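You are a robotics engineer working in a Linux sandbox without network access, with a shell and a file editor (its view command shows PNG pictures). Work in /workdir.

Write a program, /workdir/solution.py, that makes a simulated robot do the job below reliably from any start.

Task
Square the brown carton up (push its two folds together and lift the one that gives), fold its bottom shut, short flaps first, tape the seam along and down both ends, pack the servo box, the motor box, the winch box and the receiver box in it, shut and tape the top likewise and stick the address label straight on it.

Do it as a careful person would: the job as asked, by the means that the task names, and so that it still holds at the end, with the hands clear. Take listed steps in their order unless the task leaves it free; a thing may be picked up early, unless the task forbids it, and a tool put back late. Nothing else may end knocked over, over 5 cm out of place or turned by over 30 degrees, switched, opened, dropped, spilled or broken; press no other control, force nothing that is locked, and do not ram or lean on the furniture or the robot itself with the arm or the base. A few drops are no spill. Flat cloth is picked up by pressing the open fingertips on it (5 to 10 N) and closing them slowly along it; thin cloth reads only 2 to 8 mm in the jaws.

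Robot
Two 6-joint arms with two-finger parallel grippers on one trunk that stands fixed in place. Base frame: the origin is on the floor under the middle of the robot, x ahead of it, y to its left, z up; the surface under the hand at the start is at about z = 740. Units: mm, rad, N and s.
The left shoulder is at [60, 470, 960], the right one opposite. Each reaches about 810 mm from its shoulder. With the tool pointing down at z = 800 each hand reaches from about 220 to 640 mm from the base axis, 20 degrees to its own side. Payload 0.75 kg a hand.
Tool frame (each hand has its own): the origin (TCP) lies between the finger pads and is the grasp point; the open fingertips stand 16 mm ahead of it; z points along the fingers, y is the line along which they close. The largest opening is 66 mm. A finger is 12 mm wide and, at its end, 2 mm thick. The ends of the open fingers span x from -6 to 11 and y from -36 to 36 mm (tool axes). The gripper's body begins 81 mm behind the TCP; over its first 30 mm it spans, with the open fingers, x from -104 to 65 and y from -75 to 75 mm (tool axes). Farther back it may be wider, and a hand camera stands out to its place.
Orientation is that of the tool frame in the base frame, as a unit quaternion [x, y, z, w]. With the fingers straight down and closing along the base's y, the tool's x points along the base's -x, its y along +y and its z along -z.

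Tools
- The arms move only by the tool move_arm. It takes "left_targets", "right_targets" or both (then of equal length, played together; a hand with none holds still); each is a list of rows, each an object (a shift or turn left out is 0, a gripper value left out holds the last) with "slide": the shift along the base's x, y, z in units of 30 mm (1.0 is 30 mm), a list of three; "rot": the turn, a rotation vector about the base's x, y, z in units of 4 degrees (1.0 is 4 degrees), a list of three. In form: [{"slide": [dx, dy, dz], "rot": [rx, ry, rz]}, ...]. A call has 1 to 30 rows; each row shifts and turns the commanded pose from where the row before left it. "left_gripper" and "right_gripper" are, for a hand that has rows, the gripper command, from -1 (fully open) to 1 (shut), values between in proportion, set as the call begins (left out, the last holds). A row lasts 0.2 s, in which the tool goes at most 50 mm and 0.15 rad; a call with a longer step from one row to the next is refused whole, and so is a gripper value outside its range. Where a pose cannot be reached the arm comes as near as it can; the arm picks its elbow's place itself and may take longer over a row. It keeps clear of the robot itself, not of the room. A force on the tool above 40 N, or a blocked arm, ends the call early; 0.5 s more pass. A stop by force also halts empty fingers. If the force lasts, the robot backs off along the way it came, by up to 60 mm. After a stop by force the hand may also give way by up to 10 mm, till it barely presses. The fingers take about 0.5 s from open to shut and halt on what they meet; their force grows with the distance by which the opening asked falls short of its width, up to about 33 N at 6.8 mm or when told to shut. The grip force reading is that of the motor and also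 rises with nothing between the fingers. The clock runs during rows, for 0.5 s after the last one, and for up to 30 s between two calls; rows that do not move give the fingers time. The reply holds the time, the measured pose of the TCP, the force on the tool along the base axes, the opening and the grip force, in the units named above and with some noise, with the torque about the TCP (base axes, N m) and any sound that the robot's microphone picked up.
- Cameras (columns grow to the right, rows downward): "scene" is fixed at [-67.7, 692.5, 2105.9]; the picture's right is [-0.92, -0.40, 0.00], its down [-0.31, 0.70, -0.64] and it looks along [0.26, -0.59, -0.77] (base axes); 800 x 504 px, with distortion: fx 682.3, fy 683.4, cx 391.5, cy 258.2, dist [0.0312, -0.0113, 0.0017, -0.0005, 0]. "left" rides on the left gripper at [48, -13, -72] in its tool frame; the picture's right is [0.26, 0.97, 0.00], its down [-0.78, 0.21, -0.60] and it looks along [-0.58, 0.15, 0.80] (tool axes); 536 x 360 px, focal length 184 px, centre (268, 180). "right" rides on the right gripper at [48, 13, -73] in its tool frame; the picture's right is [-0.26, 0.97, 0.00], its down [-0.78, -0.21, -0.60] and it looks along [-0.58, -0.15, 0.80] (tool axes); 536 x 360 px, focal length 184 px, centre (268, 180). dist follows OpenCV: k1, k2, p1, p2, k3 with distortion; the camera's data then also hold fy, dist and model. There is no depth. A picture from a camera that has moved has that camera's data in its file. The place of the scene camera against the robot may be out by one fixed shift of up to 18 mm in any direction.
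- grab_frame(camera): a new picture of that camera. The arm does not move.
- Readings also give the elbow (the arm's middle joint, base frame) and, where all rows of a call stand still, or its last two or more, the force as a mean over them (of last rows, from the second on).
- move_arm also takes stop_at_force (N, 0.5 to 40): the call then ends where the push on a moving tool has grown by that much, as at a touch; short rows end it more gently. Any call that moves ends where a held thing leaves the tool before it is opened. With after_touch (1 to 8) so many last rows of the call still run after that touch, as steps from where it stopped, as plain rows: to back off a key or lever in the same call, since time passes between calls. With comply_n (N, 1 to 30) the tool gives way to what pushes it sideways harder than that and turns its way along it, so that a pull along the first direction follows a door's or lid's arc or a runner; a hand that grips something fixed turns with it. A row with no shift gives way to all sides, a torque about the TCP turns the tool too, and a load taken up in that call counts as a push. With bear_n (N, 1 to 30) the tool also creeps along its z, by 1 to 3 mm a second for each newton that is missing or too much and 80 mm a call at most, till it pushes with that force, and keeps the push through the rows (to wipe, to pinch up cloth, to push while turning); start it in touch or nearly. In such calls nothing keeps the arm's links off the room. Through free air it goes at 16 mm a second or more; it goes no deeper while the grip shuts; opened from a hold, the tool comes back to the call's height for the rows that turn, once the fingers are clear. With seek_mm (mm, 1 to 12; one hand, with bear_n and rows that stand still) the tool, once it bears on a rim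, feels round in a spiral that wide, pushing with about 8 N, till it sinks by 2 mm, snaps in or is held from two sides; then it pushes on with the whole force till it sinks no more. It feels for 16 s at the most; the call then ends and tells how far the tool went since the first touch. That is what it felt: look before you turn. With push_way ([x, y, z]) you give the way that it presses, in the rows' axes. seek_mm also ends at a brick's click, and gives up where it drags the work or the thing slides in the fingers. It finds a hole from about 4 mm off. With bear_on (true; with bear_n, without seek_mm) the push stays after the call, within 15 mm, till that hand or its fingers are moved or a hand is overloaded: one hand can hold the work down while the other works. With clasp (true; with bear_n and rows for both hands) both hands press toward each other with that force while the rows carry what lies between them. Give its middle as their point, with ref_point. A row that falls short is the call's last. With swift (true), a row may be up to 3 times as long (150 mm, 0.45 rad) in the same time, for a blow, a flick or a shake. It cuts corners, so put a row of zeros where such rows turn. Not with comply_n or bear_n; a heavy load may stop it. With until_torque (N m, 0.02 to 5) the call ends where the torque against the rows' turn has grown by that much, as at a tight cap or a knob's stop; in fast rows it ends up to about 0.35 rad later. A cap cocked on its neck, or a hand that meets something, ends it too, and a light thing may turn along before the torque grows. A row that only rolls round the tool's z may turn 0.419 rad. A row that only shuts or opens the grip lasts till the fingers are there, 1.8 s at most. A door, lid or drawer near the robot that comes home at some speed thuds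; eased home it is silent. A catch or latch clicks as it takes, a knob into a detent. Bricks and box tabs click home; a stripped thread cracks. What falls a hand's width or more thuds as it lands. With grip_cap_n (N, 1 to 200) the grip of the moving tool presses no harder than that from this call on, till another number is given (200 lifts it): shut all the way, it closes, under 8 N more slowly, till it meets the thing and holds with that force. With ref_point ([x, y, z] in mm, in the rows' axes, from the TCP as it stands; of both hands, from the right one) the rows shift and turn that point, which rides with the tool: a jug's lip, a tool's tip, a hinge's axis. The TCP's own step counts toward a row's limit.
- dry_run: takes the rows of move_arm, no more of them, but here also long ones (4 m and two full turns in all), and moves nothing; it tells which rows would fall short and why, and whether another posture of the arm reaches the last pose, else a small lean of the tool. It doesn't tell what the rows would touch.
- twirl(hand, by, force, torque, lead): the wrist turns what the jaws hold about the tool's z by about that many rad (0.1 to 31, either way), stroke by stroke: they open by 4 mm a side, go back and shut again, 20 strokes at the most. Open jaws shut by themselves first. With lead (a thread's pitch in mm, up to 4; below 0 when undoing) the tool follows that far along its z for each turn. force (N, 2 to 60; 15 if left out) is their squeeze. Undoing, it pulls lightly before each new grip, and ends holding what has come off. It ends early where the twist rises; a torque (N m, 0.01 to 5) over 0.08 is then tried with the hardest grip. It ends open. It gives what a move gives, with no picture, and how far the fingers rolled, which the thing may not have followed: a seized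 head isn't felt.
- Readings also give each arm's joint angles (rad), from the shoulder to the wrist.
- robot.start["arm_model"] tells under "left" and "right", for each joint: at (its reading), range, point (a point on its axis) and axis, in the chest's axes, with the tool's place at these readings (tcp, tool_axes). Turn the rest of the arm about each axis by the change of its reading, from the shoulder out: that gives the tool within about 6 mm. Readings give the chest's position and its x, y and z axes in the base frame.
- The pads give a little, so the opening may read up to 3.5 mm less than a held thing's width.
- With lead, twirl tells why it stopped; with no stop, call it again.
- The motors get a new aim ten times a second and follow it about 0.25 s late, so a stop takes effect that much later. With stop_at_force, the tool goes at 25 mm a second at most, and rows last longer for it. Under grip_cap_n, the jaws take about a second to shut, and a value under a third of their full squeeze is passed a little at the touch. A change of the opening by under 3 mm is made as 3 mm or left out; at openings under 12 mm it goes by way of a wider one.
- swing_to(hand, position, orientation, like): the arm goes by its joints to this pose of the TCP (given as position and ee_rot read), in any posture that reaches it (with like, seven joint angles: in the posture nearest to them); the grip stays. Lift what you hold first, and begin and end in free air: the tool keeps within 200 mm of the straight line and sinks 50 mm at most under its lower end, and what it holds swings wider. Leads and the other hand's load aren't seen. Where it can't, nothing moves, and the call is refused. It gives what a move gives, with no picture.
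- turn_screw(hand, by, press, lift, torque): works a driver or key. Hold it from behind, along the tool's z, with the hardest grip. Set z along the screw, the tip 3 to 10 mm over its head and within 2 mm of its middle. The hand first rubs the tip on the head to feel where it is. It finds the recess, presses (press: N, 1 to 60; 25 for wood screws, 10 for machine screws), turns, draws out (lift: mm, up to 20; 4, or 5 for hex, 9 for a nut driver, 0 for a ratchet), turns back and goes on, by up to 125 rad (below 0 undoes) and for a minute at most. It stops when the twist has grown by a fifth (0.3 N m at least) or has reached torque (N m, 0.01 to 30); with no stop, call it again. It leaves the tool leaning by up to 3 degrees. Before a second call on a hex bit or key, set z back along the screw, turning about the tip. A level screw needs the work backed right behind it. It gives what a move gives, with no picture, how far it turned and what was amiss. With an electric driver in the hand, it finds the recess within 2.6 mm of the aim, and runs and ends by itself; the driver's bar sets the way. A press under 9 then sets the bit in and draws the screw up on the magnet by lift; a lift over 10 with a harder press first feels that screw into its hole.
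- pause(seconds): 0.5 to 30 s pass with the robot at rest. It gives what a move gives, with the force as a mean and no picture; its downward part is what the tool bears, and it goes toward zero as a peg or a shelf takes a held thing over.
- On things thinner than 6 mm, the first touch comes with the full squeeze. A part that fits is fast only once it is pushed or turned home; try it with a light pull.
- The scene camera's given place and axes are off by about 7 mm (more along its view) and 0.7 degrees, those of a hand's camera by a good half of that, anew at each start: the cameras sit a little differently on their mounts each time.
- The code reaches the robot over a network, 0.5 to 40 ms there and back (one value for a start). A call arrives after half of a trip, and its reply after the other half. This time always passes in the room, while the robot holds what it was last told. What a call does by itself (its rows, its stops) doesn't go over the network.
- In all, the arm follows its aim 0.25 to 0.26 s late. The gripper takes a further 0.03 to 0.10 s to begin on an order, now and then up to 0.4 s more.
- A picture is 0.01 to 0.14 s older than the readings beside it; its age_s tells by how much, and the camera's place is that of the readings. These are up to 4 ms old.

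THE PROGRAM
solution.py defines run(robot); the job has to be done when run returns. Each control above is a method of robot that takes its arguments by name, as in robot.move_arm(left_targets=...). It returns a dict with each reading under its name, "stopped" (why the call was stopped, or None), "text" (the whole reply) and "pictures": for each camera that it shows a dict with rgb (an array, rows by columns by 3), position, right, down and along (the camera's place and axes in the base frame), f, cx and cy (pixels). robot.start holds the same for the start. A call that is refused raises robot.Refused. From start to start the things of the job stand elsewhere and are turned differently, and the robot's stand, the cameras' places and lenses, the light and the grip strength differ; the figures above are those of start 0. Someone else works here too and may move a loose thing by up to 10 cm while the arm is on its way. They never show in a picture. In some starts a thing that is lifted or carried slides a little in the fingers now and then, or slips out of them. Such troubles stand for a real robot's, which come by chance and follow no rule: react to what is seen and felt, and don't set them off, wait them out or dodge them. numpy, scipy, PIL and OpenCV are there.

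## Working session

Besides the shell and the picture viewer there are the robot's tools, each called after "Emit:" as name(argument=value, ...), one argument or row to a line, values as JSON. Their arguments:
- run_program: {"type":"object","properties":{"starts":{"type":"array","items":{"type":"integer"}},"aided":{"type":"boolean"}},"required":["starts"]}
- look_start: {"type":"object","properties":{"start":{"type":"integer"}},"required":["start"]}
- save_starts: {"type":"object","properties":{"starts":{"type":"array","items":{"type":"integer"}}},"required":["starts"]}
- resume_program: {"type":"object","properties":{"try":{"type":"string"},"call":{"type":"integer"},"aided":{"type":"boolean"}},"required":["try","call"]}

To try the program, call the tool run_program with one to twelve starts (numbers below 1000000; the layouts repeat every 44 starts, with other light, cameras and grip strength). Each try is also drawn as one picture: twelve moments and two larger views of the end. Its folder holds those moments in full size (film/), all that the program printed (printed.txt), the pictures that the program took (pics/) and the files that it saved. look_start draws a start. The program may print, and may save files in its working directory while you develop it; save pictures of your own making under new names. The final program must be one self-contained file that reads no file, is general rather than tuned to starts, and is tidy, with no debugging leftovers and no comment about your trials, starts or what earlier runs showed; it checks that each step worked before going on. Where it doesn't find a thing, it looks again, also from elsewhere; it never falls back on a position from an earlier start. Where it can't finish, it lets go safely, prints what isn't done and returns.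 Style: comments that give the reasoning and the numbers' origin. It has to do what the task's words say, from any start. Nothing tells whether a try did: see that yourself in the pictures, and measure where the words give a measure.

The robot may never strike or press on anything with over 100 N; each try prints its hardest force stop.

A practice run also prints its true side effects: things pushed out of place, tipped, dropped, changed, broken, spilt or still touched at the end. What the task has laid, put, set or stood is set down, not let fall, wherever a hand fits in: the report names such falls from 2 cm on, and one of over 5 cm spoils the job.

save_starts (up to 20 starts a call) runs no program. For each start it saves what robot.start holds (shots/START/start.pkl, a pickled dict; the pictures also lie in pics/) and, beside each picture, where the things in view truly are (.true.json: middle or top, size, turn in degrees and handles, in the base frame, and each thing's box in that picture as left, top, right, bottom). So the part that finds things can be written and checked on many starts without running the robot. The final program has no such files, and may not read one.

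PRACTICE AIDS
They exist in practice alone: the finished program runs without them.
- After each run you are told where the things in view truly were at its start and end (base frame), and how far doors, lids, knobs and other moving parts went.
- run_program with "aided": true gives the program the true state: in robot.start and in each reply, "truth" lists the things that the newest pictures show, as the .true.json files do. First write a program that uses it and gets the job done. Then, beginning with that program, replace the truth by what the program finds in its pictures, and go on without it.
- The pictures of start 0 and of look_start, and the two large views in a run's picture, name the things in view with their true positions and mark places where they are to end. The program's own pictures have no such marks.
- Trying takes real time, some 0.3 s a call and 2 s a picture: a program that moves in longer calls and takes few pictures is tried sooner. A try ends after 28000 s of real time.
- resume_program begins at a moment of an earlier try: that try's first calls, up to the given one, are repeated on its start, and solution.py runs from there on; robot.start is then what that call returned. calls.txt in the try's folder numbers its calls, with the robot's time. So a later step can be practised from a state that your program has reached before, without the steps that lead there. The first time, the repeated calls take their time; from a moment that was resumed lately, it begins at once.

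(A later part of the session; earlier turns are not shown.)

```bash
cd /workdir; ls; wc -l src/*.py; cat solution.py
```

```text
am.pkl
am.py
am2.pkl
am2.py
am3.py
cl.py
ed.py
g1.py
g2.py
g3.py
lay.py
lg.py
m5.py
m7.py
mk.sh
mock.py
mont.py
offs.pkl
old
pics
poses.pkl
runs
short.sh
shots
solution.py
src
start0
survey.pkl
t1.py
t2.py
t3.py
t4.py
t5.py
t6.py
t7.py
t8.py
v
vw.py
zoom.py
    17 src/dv.py
   168 src/lib.py
   190 src/p1_geom.py
   213 src/p2_arm.py
   135 src/p3_room.py
   187 src/p4_plan.py
   333 src/p5_eye.py
   193 src/p6_things.py
   256 src/p7_know.py
   874 src/p8_steps.py
   124 src/p9_run.py
    19 src/vis0.py
  2709 total
import sys; sys.path.insert(0,'/workdir/src')
from lib import *
def run(robot):
    PEEK.update(['fold_first_long','fold_second_long','hold_seam'])
    drive(robot)
```

```bash
cd /workdir; cat src/p1_geom.py src/p2_arm.py
```

```text
from collections import Counter, namedtuple
from copy import copy
from functools import lru_cache, partial
from itertools import product

import numpy as np
import cv2
from scipy.spatial import ConvexHull
from scipy.spatial.transform import Rotation as Rot

# ---------------------------------------------------------------- geometry

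TABLE = 740.0
X, Y, Z = np.eye(3)
RAD = np.pi / 180


def vec(*a):
    return np.array(a, float)


def unit(v):
    v = np.asarray(v, float)
    return v / np.linalg.norm(v)


def rx(a):
    c, s = np.cos(a), np.sin(a)
    return np.array([[1, 0, 0], [0, c, -s], [0, s, c]])


def ry(a):
    c, s = np.cos(a), np.sin(a)
    return np.array([[c, 0, s], [0, 1, 0], [-s, 0, c]])


def rz(a):
    c, s = np.cos(a), np.sin(a)
    return np.array([[c, -s, 0], [s, c, 0], [0, 0, 1]])


def turn(w):
    return cv2.Rodrigues(np.asarray(w, float))[0]


def turn_of(R):
    return Rot.from_matrix(R).as_rotvec()


def frame(z, x=None, y=None):
    """Axes with z as given and x (or y) as near as can be to the hint."""
    z = unit(z)
    if x is not None:
        x = unit(x - z * np.dot(x, z))
        return np.column_stack([x, np.cross(z, x), z])
    y = unit(y - z * np.dot(y, z))
    return np.column_stack([np.cross(y, z), y, z])


class Pose:
    """A rigid placement: pose @ pose composes, pose(points) carries points over."""

    def __init__(self, p=(0, 0, 0), R=None):
        self.p = np.array(p, float)
        self.R = np.eye(3) if R is None else np.array(R, float)

    def __call__(self, points):
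        return np.asarray(points, float) @ self.R.T + self.p

    def __matmul__(self, other):
        return Pose(self(other.p), self.R @ other.R)

    def inv(self):
        return Pose(-self.R.T @ self.p, self.R.T)

    def local(self, points):
        return (np.asarray(points, float) - self.p) @ self.R

    def shifted(self, d):
        return Pose(self.p + d, self.R)

    def toward(self, other, t):
        return Pose(self.p + t * (other.p - self.p), turn(t * turn_of(other.R @ self.R.T)) @ self.R)

    def gap(self, other):
        return np.linalg.norm(other.p - self.p), np.linalg.norm(turn_of(other.R @ self.R.T))

    @property
    def yaw(self):
        return np.arctan2(self.R[1, 0], self.R[0, 0])


def nudge(x):
    """A small motion from three shifts in mm and three turns in degrees."""
    return Pose(x[:3], turn(x[3:6] * RAD))


def placed(point, R, at):
    """The pose with axes R whose own point `point` lies at `at`."""
    return Pose(np.asarray(at, float) - R @ np.asarray(point, float), R)


DOWN = frame(-Z, x=-X)
TIP = vec(2, 0, 16)     # the middle between the fingertips, in the tool frame


def lean(toward, tilt, roll):
    """Tool axes: tilted from straight down toward a bearing, in degrees. Roll 0 has the camera below."""
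    return rz(toward * RAD) @ ry(-tilt * RAD) @ DOWN @ rz(roll * RAD)


def leans(towards, tilts, rolls, axes=np.eye(3)):
    return [axes @ lean(*angles) for angles in product(towards, tilts, rolls)]

# ---------------------------------------------------------------- the arms' kinematics

SIDE = {'left': 1, 'right': -1}
# Links and joint ranges as in robot.start["arm_model"], without its fixed third joint. The first
# joint ends where dry_run has the arm meet the body.
UPPER, FORE, HAND = vec(60, 0, 300), 300.0, 200.0
Q_LOW = vec(-3.054, -1.815, 0.035, -3.054, -1.832, -3.054)
Q_HIGH = vec(1.91, 1.221, 3.106, 3.054, 2.199, 3.054)


def joint_room(q):
    return min((q - Q_LOW).min(), (Q_HIGH - q).min())


class Links:
    """How an arm's six joint angles place its tool; the left arm mirrors the right."""

    def __init__(self, hand, error=Pose()):
        self.hand, self.side = hand, SIDE[hand]
        self.shoulder = Pose((60, 470 * self.side, 960)) @ error

    def chain(self, q):
        """Tool pose, elbow and wrist."""
        m = -self.side
        R = self.shoulder.R @ rz(m * q[0]) @ ry(q[1])
        elbow = self.shoulder.p + R @ UPPER
        R = R @ ry(q[2])
        wrist = elbow + R[:, 2] * FORE
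        R = R @ rz(m * q[3]) @ ry(q[4]) @ rz(m * q[5])
        return Pose(wrist + R[:, 2] * HAND, R), elbow, wrist

    def forward(self, q):
        return self.chain(q)[0]

    def slack(self, pose):
        """By how many mm the arm is short of full stretch at a tool pose."""
        return np.linalg.norm(UPPER) + FORE - np.linalg.norm(pose.p - pose.R[:, 2] * HAND - self.shoulder.p)

    def inverse(self, pose):
        """Both wrist postures for a tool pose."""
        m = -self.side
        d = self.shoulder.local(pose.p - pose.R[:, 2] * HAND)
        upper, r = np.linalg.norm(UPPER), np.linalg.norm(d)
        bend = np.arccos(np.clip((r * r - upper ** 2 - FORE ** 2) / (2 * upper * FORE), -1, 1))
        crank = np.arctan2(UPPER[0], UPPER[2])
        yaw = np.arctan2(d[1], d[0])
        q2 = (np.arctan2(np.hypot(d[0], d[1]), d[2]) - crank
              - np.arctan2(FORE * np.sin(bend), upper + FORE * np.cos(bend)))
        M = (self.shoulder.R @ rz(yaw) @ ry(q2 + bend + crank)).T @ pose.R
        return [vec(m * yaw, q2, bend + crank, m * np.arctan2(s * M[1, 2], s * M[0, 2]),
                    s * np.arccos(np.clip(M[2, 2], -1, 1)), m * np.arctan2(s * M[2, 1], -s * M[2, 0]))
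                for s in (1, -1)]

    def follow(self, pose, near):
        """The posture for a pose that lies next to `near`, with the rolls unwrapped."""
        both = [near + (q - near + np.pi) % (2 * np.pi) - np.pi for q in self.inverse(pose)]
        return min(both, key=lambda q: np.abs(q - near).sum())

    def postures(self, pose):
        """The postures that reach a pose with some room to the joints' stops."""
        return [q for q in self.inverse(pose) if joint_room(q) > 0.1] if self.slack(pose) > 4 else []

    def traced(self, q, poses):
        """The postures along poses, starting next to q; None if the arm cannot follow them."""
        track = []
        for pose in poses:
            before, q = q, self.follow(pose, q)
            if self.slack(pose) < 3 or joint_room(q) < 0.06 or (track and np.abs(q - before).max() > 0.9):
                return None
            track.append(q)
        return track

    def jacobian(self, q):
        """How the fingertips move (mm) for a radian of each joint."""
        here = self.forward(q)(TIP)
        return np.array([self.forward(q + 1e-4 * e)(TIP) - here for e in np.eye(6)]) / 1e-4

# ---------------------------------------------------------------- moving

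class Trouble(Exception):
    """A step cannot be done or did not work."""


# The joints as fitted to their readings: springs that sag under the arm's weight, with a friction
# that lets them trail their aim, the more so the more they carry.
STIFF = vec(215, 215, 215, 80, 165, 80)      # N m a radian
WEIGHTS = vec(9.7, 3.8, 2.7)                 # N at elbow, wrist and tool
FRICTION, LOAD_FRICTION = vec(0.18, 0.69, 0.32, 0.16, 0.25, 0.21) * RAD, 0.41
ROWS = 30                                    # the most in one call
OPEN = 66.0


@lru_cache(maxsize=None)
def hand_balls(width):
    """The gripper as balls (x, y, z, radius) in the tool frame, from its data and its pictures."""
    balls = []
    for s in (1, -1):
        for z, half_x, r, gap in ((14.5, 4, 1.5, 0), (8, 5, 3, 0), (-3, 7, 4.5, 1), (-14, 8, 6.5, 2),
                                  (-27, 10, 9, 3), (-42, 14, 11, 4), (-56, 17, 11, 5), (-70, 14, 11, 5)):
            balls += [(2 + x, s * (width / 2 + gap + r), z, r) for x in (-half_x, half_x)]
    balls += [(x, y, -91, 13) for x in (-12, 12) for y in np.linspace(-64, 64, 7)]       # rail
    balls += [(52, y, -82, 15) for y in (-12, 12)]                                       # camera
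    balls += [(-45, 0, -128, 14)] + [(x, y, z, 17) for x, z in ((-70, -128), (-88, -118)) for y in (-9, 9)]
    balls += [(0, 0, z, 30) for z in (-125, -160, -195)]                                 # wrist
    return np.array(balls, float)


class Arm(Links):
    def __init__(self, hand):
        super().__init__(hand)
        self.told = Links(hand)        # the arm as the robot takes it to be
        self.offset = np.zeros(6)      # true joint angle minus its reading
        self.lag = np.zeros(6)         # aim minus reading, but for the sag
        self.goal = None               # the true pose last asked for
        self.asked = OPEN              # the opening last asked for
        self.load = None               # balls round what it holds, in the tool frame

    def correct(self, errors):
        """Takes in the errors of its six readings (degrees) and of its shoulder's pose."""
        self.offset, self.shoulder = errors[:6] * RAD, self.told.shoulder @ nudge(errors[6:])
        return self

    def holding(self, balls=None, pose=Pose()):
        """The arm as it stands now, bare or with the balls of a thing at a pose in its tool frame."""
        arm = copy(self)
        arm.load = None if balls is None else np.column_stack([pose(balls[:, :3]), balls[:, 3]])
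        return arm

    def read(self, reply):
        self.q = np.array(reply[self.hand + '_joint angles'])[[0, 1, 3, 4, 5, 6]]
        self.width = reply[self.hand + '_gripper_width']

    @property
    def joints(self):
        return self.q + self.offset

    @property
    def pose(self):
        return self.forward(self.joints)

    def balls(self, q=None):
        """Hand, load and links as balls in the base frame."""
        tool, elbow, wrist = self.chain(self.joints if q is None else q)
        own = hand_balls(round(self.width))
        own = own if self.load is None else np.vstack([own, self.load])
        t = np.linspace(0.1, 1, 7)[:, None]
        links = np.vstack([wrist + t * (elbow - wrist), elbow + t[:5] * (self.shoulder.p - elbow)])
        return np.vstack([np.column_stack([tool(own[:, :3]), own[:, 3]]), np.column_stack([links, [42.0] * len(links)])])

    def sag(self, q):
        """How far the arm's weight takes each joint past its aim."""
        def energy(q):
            tool, elbow, wrist = self.chain(q)
            return WEIGHTS @ (elbow[2], wrist[2], tool.p[2]) / 1000

        return (energy(q) - np.array([energy(q + 1e-4 * e) for e in np.eye(6)])) / 1e-4 / STIFF

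    def lead(self, lag, q):
        """The part of a lag that friction accounts for. A little too small a lead converges; too large a one would hunt."""
        most = 0.9 * (FRICTION + LOAD_FRICTION * np.abs(self.sag(q)))
        return np.clip(lag, -most, most)

    def braced(self, pose, force, standing=False):
        """What to ask of the soft arm so that it is at `pose` while its tips push with `force`.

        While the arm stands, friction carries the load on its three pitch joints.
        """
        q = self.follow(pose, self.joints)
        give = self.jacobian(q) @ force / 1000 / STIFF
        return self.forward(q + give * (vec(1, 0, 0, 1, 0, 1) if standing else 1))


class Body:
    """Both arms, commanded in true poses."""

    def __init__(self, robot):
        self.robot = robot
        self.left, self.right = self.arms = Arm('left'), Arm('right')
        self.take(robot.start)
        for arm in self.arms:
            arm.goal = arm.pose

    def take(self, reply):
        self.reply = reply
        for arm in self.arms:
            arm.read(reply)

    def other(self, arm):
        return self.right if arm is self.left else self.left

    def play(self, tracks, press=(), unled=(), grips=None, rest=0, **options):
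        """Runs one pose or posture a row for each arm in `tracks`; tells why it stopped, or None.

        The aim is raised by the sag, and led by the friction in the way that each joint moves.
        An arm in `press` is meant to be held back by something, so its lag is taken as real. For
        a free arm any lag beyond the friction is a drift or a load, and is made up for.
        """
        count = max(len(t) for t in tracks.values())
        for first in range(0, count, ROWS - rest):
            call, aims = dict(options), {}
            for arm, track in tracks.items():
                q, lag = arm.q, arm.lag
                before = arm.told.forward(q + lag - arm.sag(q))
                rows = []
                for k in range(first, min(first + ROWS - rest, count)):
                    to = track[min(k, len(track) - 1)]
                    arm.goal = to if isinstance(to, Pose) else arm.forward(to)
                    step = (arm.follow(to, q + arm.offset) if isinstance(to, Pose) else to) - arm.offset - q
                    q = q + step
                    lag = arm.lead(lag + 8 * step, q) * (arm not in unled)
                    aim = arm.told.forward(q + lag - arm.sag(q))
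                    slide, rot = aim.p - before.p, turn_of(aim.R @ before.R.T)
                    # A row may go 50 mm and 0.15 rad; what is left over goes into the next one.
                    part = min(1, 49 / (np.linalg.norm(slide) + 1e-9), 0.147 / (np.linalg.norm(rot) + 1e-9))
                    before = before.toward(aim, part)
                    rows.append({'slide': (part * slide / 30).tolist(), 'rot': (part * rot / (4 * RAD)).tolist()})
                aims[arm] = arm.told.follow(before, q)
                call[arm.hand + '_targets'] = rows + [{'slide': [0, 0, 0]}] * rest
            for arm, width in (grips or {}).items():
                arm.asked = width
                call[arm.hand + '_gripper'] = float(np.clip(1 - 2 * width / OPEN, -1, 1))
            self.take(self.robot.move_arm(**call))
            stopped = self.reply['stopped']
            for arm, aim in aims.items():
                lag = aim - arm.q + arm.sag(arm.q)
                arm.lag = lag if arm in press else arm.lead(lag, arm.q)
                if stopped:      # the robot then aims at where it is
                    arm.goal, arm.lag = arm.pose, arm.sag(arm.q)
            if stopped:
                return stopped
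        return None

    def move(self, paths, step=30.0, **options):
        """Straight pieces through the given poses, the arms keeping time with each other."""
        tracks = {arm: [] for arm in paths}
        at = {arm: arm.goal if arm in options.get('press', ()) else arm.pose for arm in paths}
        for k in range(max(len(p) for p in paths.values())):
            to = {arm: path[min(k, len(path) - 1)] for arm, path in paths.items()}
            gaps = [at[arm].gap(to[arm]) for arm in paths]
            n = int(np.ceil(max(1, *[max(d / step, a / min(0.12, step / 150)) for d, a in gaps])))
            for arm in paths:
                tracks[arm] += [at[arm].toward(to[arm], (i + 1) / n) for i in range(n)]
            at = to
        return self.play(tracks, **options)

    def go(self, arm, *path, within=None, **options):
        """Moves one arm; with `within` it then corrects till it is that near (mm)."""
        stopped = self.move({arm: path}, **options)
        for _ in range(4 if within else 0):
            d, a = arm.pose.gap(path[-1])
            if stopped or (d < within and a < within / 150):
                break
            stopped = self.move({arm: [path[-1]]})
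        return stopped

    def carry(self, arm, path, within=2, **options):
        """Moves a hand that holds something."""
        if self.go(arm, *path, within=within, **options):
            raise Trouble('the %s hand was stopped or lost its hold' % arm.hand)

    def push(self, arm, path, **options):
        """Moves one arm against something that holds it back."""
        if self.move({arm: path}, press=[arm], **options):
            raise Trouble('the %s hand was stopped' % arm.hand)

    def turn_wrist_over(self, arm):
        """Next to a straight wrist the tool's poses do not tell its two rolls apart, so this goes by the joints."""
        q = arm.q * vec(1, 1, 1, 1, -1, 1)
        to = arm.told.forward(q)
        self.take(self.robot.swing_to(hand=arm.hand, position=to.p.tolist(), like=np.insert(q, 2, 0).tolist(),
                                      orientation=Rot.from_matrix(to.R).as_quat().tolist()))
        arm.goal, arm.lag = arm.pose, q - arm.q + arm.sag(arm.q)
        if np.abs(q - arm.q).max() > 0.2:
            raise Trouble('the %s wrist does not turn over' % arm.hand)

    def hands(self, widths, **options):
        """Sets the openings while the arms stand still."""
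        call = {}
        for arm, width in widths.items():
            if width != arm.asked or options:
                arm.asked = width
                call[arm.hand + '_targets'] = [{'slide': [0, 0, 0]}] * 3
                call[arm.hand + '_gripper'] = float(np.clip(1 - 2 * width / OPEN, -1, 1))
        if call:
            self.take(self.robot.move_arm(**call, **options))

    def grip(self, arm, width, **options):
        self.hands({arm: width}, **options)
        return arm.width
```

```bash
cd /workdir; cat src/p3_room.py src/p4_plan.py
```

```text
# ---------------------------------------------------------------- what is in the way

class Block:
    """A box: pose of its middle and its half sizes."""

    def __init__(self, pose, size):
        self.pose, self.half = pose, np.asarray(size, float) / 2


def span(pose, low, high):
    """The block between two corners given in `pose`."""
    low, high = np.asarray(low, float), np.asarray(high, float)
    return Block(pose @ Pose((low + high) / 2), np.abs(high - low))


class Blocks:
    """Many blocks, asked at once."""

    def __init__(self, blocks):
        self.R = np.array([b.pose.R for b in blocks])
        self.p = np.array([b.pose.p @ b.pose.R for b in blocks])[:, None]
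        self.half = np.array([b.half for b in blocks])[:, None]

    def clearance(self, balls):
        d = np.abs(balls[:, :3] @ self.R - self.p) - self.half
        return (np.sqrt((np.maximum(d, 0) ** 2).sum(-1)) + np.minimum(d.max(-1), 0) - balls[:, 3]).min()


def apart(a, b):
    return (np.linalg.norm(a[:, None, :3] - b[None, :, :3], axis=2) - a[:, None, 3] - b[None, :, 3]).min()


# ---------------------------------------------------------------- the carton

# Sizes between the creases, measured on the pictures. The carton's frame has its origin in the
# middle of the front wall's outer face; x runs from the bottom to the top, y along the wall to the
# left, z toward the back wall. Lying flat or squared up, its axes are about the robot's.
LONG, WIDE, HIGH, FLAP, CARD = 240.0, 170.0, 101.0, 85.0, 4.0
WALLS = ('front', 'left', 'back', 'right')


class Carton:
    """Its pose, the angle between front and left wall, and how far each flap is folded in."""

    def __init__(self, pose, shear=np.pi / 2, folds=None):
        self.pose, self.shear, self.folds = pose, shear, dict(folds or {})

    @staticmethod
    def standing(place, yaw, up, shear=np.pi / 2, folds=None):
        """On the table with the end `up` uppermost; at yaw 0 its left wall is on the left."""
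        way = 1 if up == 'bottom' else -1
        foot = HIGH / 2 + (FLAP if up == 'bottom' else CARD)
        R = rz(yaw) @ ry(way * np.pi / 2)
        return Carton(placed(Carton(Pose(), shear).middle + X * way * foot, R, vec(*place[:2], TABLE)), shear, folds)

    @property
    def middle(self):
        return self.pose([0, -WIDE / 2 * np.cos(self.shear), WIDE / 2 * np.sin(self.shear) + CARD / 2])

    @property
    def yaw(self):
        return np.arctan2(-self.pose.R[0, 1], self.pose.R[1, 1])

    @property
    def up(self):
        """The end that is uppermost, or None while it lies."""
        return None if abs(self.pose.R[2, 0]) < 0.7 else 'top' if self.pose.R[2, 0] > 0 else 'bottom'

    def swing_to(self, yaw):
        """The least turn to a yaw; the carton looks the same from the front and from behind."""
        return (yaw - self.yaw + np.pi / 2) % np.pi - np.pi / 2

    def near(self, place, yaw, mm, degrees):
        return np.linalg.norm(self.middle[:2] - place) < mm and abs(self.swing_to(yaw)) < degrees * RAD

    def moved(self, motion):
        return Carton(motion @ self.pose, self.shear, self.folds)

    def sheared(self, shear):
        """Lying, it keeps its lower wall; standing, its middle."""
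        other = Carton(self.pose, shear, self.folds)
        return other.moved(Pose(self.middle - other.middle)) if self.up else other

    @property
    def rim(self):
        """The middle of a standing carton's upper rim; x runs along the seam, away from the left arm."""
        along = self.pose.R[:, 1] * np.sign(self.pose.R[:, 1] @ vec(0.6, -0.8, 0))
        return Pose(self.middle + Z * HIGH / 2, frame(Z, x=along))

    def folded(self, folds):
        return Carton(self.pose, self.shear, {**self.folds, **folds})

    def plates(self):
        """Walls and flaps as name: (pose, length, height).

        A plate's y runs along its crease from the pose's origin, x away from it, z into the carton.
        """
        up = vec(0, -np.cos(self.shear), np.sin(self.shear)) * WIDE
        corners = [vec(0, -LONG / 2, CARD / 2), vec(0, LONG / 2, CARD / 2)]
        corners += [corners[1] + up, corners[0] + up]
        plates = {}
        for k, wall in enumerate(WALLS):
            a, b = corners[k], corners[(k + 1) % 4]
            length, short = (WIDE, True) if k % 2 else (LONG, False)
            along = (b - a) / length
            middle = self.pose @ Pose((a + b) / 2, np.column_stack([X, along, vec(0, -along[2], along[1])]))
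            plates[wall] = middle @ Pose((-HIGH / 2, 0, 0)), length, HIGH
            for end, R in (('top', np.eye(3)), ('bottom', rz(np.pi))):
                crease = Pose(R[:, 0] * (HIGH / 2 - CARD * short), R @ ry(-self.folds.get((wall, end), 0.0)))
                plates[wall, end] = middle @ crease, length - 5, FLAP
        return plates

    def plate(self, name):
        return self.plates()[name][0]

    @property
    def upper_flaps(self):
        """In the order of folding: the short ones on the left and right, then the long ones at the rim's +y and -y."""
        inward, R = {wall: self.plate(wall).R[:, 2] for wall in WALLS}, self.rim.R
        return [(max(WALLS, key=lambda wall: inward[wall] @ way), self.up) for way in (R[:, 0], -R[:, 0], -R[:, 1], R[:, 1])]

    @property
    def loose_flaps(self):
        """The upper flaps that no other one lies on."""
        flaps = self.upper_flaps if self.up else []
        return flaps[2:] if any(self.fold(flap) > 28 for flap in flaps[2:]) else flaps

    def fold(self, flap):
        """In degrees."""
        return self.folds.get(flap, 0) / RAD

    def blocks(self, without=()):
        return [span(pose, (0, -length / 2, -CARD / 2), (height, length / 2, CARD / 2))
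                for name, (pose, length, height) in self.plates().items() if name not in without]

# ---------------------------------------------------------------- finding a way

def between(poses, step=25.0):
    """The poses with more of them put in between."""
    out = [poses[0]]
    for a, b in zip(poses, poses[1:]):
        d, angle = a.gap(b)
        n = int(np.ceil(max(1, d / step, angle * 200 / step)))
        out += [a.toward(b, (i + 1) / n) for i in range(n)]
    return out


class Space:
    """How clear an arm's postures are of the things, the table and the other arm."""

    def __init__(self, body, arm, blocks):
        self.arm, self.other = arm, body.other(arm).balls()
        self.blocks = Blocks(list(blocks) + [span(Pose(), (-400, -1200, 600), (1400, 1200, TABLE))]
                             + [span(Pose(), (-400, -700, 600), (175, 700, 820))]
                             + [span(a.shoulder, (-100, -75, -250), (60, 75, -70)) for a in body.arms])

    def room(self, q):
        balls = self.arm.balls(q)
        return min(self.blocks.clearance(balls), apart(balls, self.other) - 10)

    def free(self, a, b, need):
        """Whether the straight way in the joints keeps the clearance that `need` asks for."""
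        n = int(np.abs(b - a) @ REACH / 18) + 2
        steps = (a + t * (b - a) for t in np.random.default_rng(0).permutation(np.linspace(0, 1, n)))
        return all(self.room(q) >= need(q) for q in steps)

    def way(self, a, b, margin):
        """Postures from a to b. Near ends that are tight themselves the margin is eased."""
        ends = [(q, self.room(q) - 1.5) for q in (a, b)]

        def need(q):
            return min([margin] + [r + 0.08 * max(0, np.abs(q - e) @ REACH - 30) for e, r in ends])

        rng = np.random.default_rng(1)
        trees = [[(a, None)], [(b, None)]]
        path = [a, b] if self.free(a, b, need) else None
        for k in range(2500):
            if path:
                break
            mine, theirs = trees[k % 2], trees[1 - k % 2]
            aim = mine[rng.integers(len(mine))][0] + rng.normal(size=6) * rng.choice([25, 60, 130]) / REACH
            if k % 3 == 0:
                here = self.arm.forward(mine[-1][0])
                aim = self.arm.follow(here.shifted(Z * rng.uniform(20, 120) - here.R[:, 2] * rng.uniform(0, 60)), mine[-1][0])
            near = min(mine, key=lambda node: np.abs(node[0] - aim) @ REACH)
            if joint_room(aim) < 0.1 or aim[4] * np.sign(a[4]) < 0.25 or not self.free(near[0], aim, need):
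                continue
            mine.append((aim, near))
            meet = min(theirs, key=lambda node: np.abs(node[0] - aim) @ REACH)
            if self.free(aim, meet[0], need):
                halves = [[], []]
                for half, node in zip(halves, (mine[-1], meet)):
                    while node:
                        half.append(node[0])
                        node = node[1]
                path = (halves[0][::-1] + halves[1])[::1 if k % 2 == 0 else -1]
        if not path:
            raise Trouble('the %s arm finds no free way' % self.arm.hand)
        short = [0]
        while short[-1] < len(path) - 1:
            i = short[-1]
            short.append(next(j for j in range(len(path) - 1, i, -1)
                              if j == i + 1 or self.free(path[i], path[j], need)))
        return [path[i] for i in short]

    def gate(self, a, b, margin):
        """A posture between a and b with room to swing the wrist through straight."""
        level = a[4] / (a[4] - b[4])
        for lift in (0, 0.25, 0.5):
            for t in sorted(np.linspace(0, 1, 7), key=lambda t: abs(t - level)):
                ends = [a + t * (b - a) - vec(0, lift, 0, 0, 0, 0) for _ in range(2)]
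                ends[0][4], ends[1][4] = 0.35 * np.sign(a[4]), 0.35 * np.sign(b[4])
                if joint_room(ends[0]) > 0.1 and self.free(*ends, lambda q: margin + 10):
                    return ends[0]
        raise Trouble('the %s arm has no room to turn its wrist over' % self.arm.hand)


# About how far the hand's parts go, in mm, for a radian of each joint.
REACH = vec(550, 550, 450, 180, 250, 110)


def swing(body, arm, way, step=35.0):
    """Moves the arm through these postures, straight in its joints."""
    track = []
    for a, b in zip(way, way[1:]):
        poses = [arm.forward(a + t * (b - a)) for t in np.linspace(0, 1, 9)]
        d, angle = np.max([p.gap(n) for p, n in zip(poses, poses[1:])], axis=0) * 8
        n = int(np.ceil(max(1, d / step, angle * 280 / step, np.abs(b - a).max() * 250 / step)))
        track += [a + (b - a) * (i + 1) / n for i in range(n)]
    if body.play({arm: track + track[-1:]}):
        raise Trouble('the %s arm met something on its way' % arm.hand)


def retreat(body, arm, *shifts, step=18.0):
    """Takes the fingertips away by these steps. Where the wrist would come straight or to a stop, it is kept stiff."""
    way = [arm.joints]
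    for shift in shifts:
        n = int(np.linalg.norm(shift) / 20) + 1
        for _ in range(n):
            before = way[-1]
            aim = arm.forward(before).shifted(shift / n)
            q = arm.follow(aim, before)
            if (q[4] * np.sign(before[4]) < min(0.3, abs(before[4])) or joint_room(q) < min(0.08, joint_room(before))
                    or arm.slack(aim) < 8):
                q = before.copy()
                for _ in range(5):
                    J = arm.jacobian(q)[:3]
                    q[:3] += np.linalg.solve(J @ J.T + 900 * np.eye(3), J @ (aim(TIP) - arm.forward(q)(TIP)))
            way.append(q)
    swing(body, arm, way, step + 3)


def travel(body, arm, goal, blocks, margin=22.0, within=None, step=35.0):
    """Takes the arm round the things to a posture, or to a pose in the nearest posture."""
    if isinstance(goal, Pose):
        choice = arm.postures(goal)
        if not choice:
            raise Trouble('the %s arm cannot reach its place' % arm.hand)
        goal = min(choice, key=lambda q: np.abs(q - arm.joints) @ REACH)
    space = Space(body, arm, blocks)
    if arm.joints[4] * goal[4] < 0:
        swing(body, arm, space.way(arm.joints, space.gate(arm.joints, goal, margin), margin), step)
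        body.turn_wrist_over(arm)
    swing(body, arm, space.way(arm.joints, goal, margin), step)
    if within:
        end = arm.forward(goal)
        if max(np.multiply(arm.pose.gap(end), (1, 150))) > within:
            body.go(arm, end, within=within)


Plan = namedtuple('Plan', 'arm path posture room')


def choose(body, arm, options, blocks, work=(), beyond=(), enough=15.0, step=30.0):
    """The best of several lists of poses, with the posture to begin it in and its clearance.

    `blocks` must be kept clear of all along; `work` is what the fingers are meant to touch, so only
    the rest of the hand must keep clear of it, and only in the first two poses. Poses `beyond`
    the path's end need only be within reach.
    """
    space = Space(body, arm, blocks)
    work = Blocks(work) if work else None
    best = None
    for poses in options:
        for q in arm.postures(poses[0]):
            dense = between(poses, step)
            track = arm.traced(q, dense)
            if not track or not arm.traced(track[-1], between([poses[-1], *beyond], step)):
                continue
            # Soft joints track badly at full stretch, next to a stop and with a straight wrist.
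            score = -np.abs(q - arm.joints) @ REACH / 700
            score -= max(0, 35 - min(arm.slack(p) for p in poses)) / 4
            score -= max(0, 0.3 - min(joint_room(t) for t in track)) * 25
            score -= max(0, 0.4 - min(abs(t[4]) for t in track)) * 50
            room = enough
            for k, t in enumerate(track):
                if best and score + room < best[0]:
                    break
                balls = arm.balls(t)
                body_balls = balls[balls[:, 3] > 6]
                room = min(room, space.blocks.clearance(body_balls), apart(balls, space.other) - 5)
                if work and k <= len(between(poses[:2], step)) - 1:
                    room = min(room, work.clearance(balls[balls[:, 3] > 11.5]))
            if not best or score + room > best[0]:
                best = score + room, Plan(arm, poses, q, room)
    if not best:
        raise Trouble('the %s arm has no posture for its next step' % arm.hand)
    return best[1]


def possible(plan, cases):
    """What `plan` gives for those cases that it can deal with."""
    found = []
    for case in cases:
        try:
            found.append(plan(case))
        except Trouble as trouble:
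            last = trouble
    if not found:
        raise last
    return found
```

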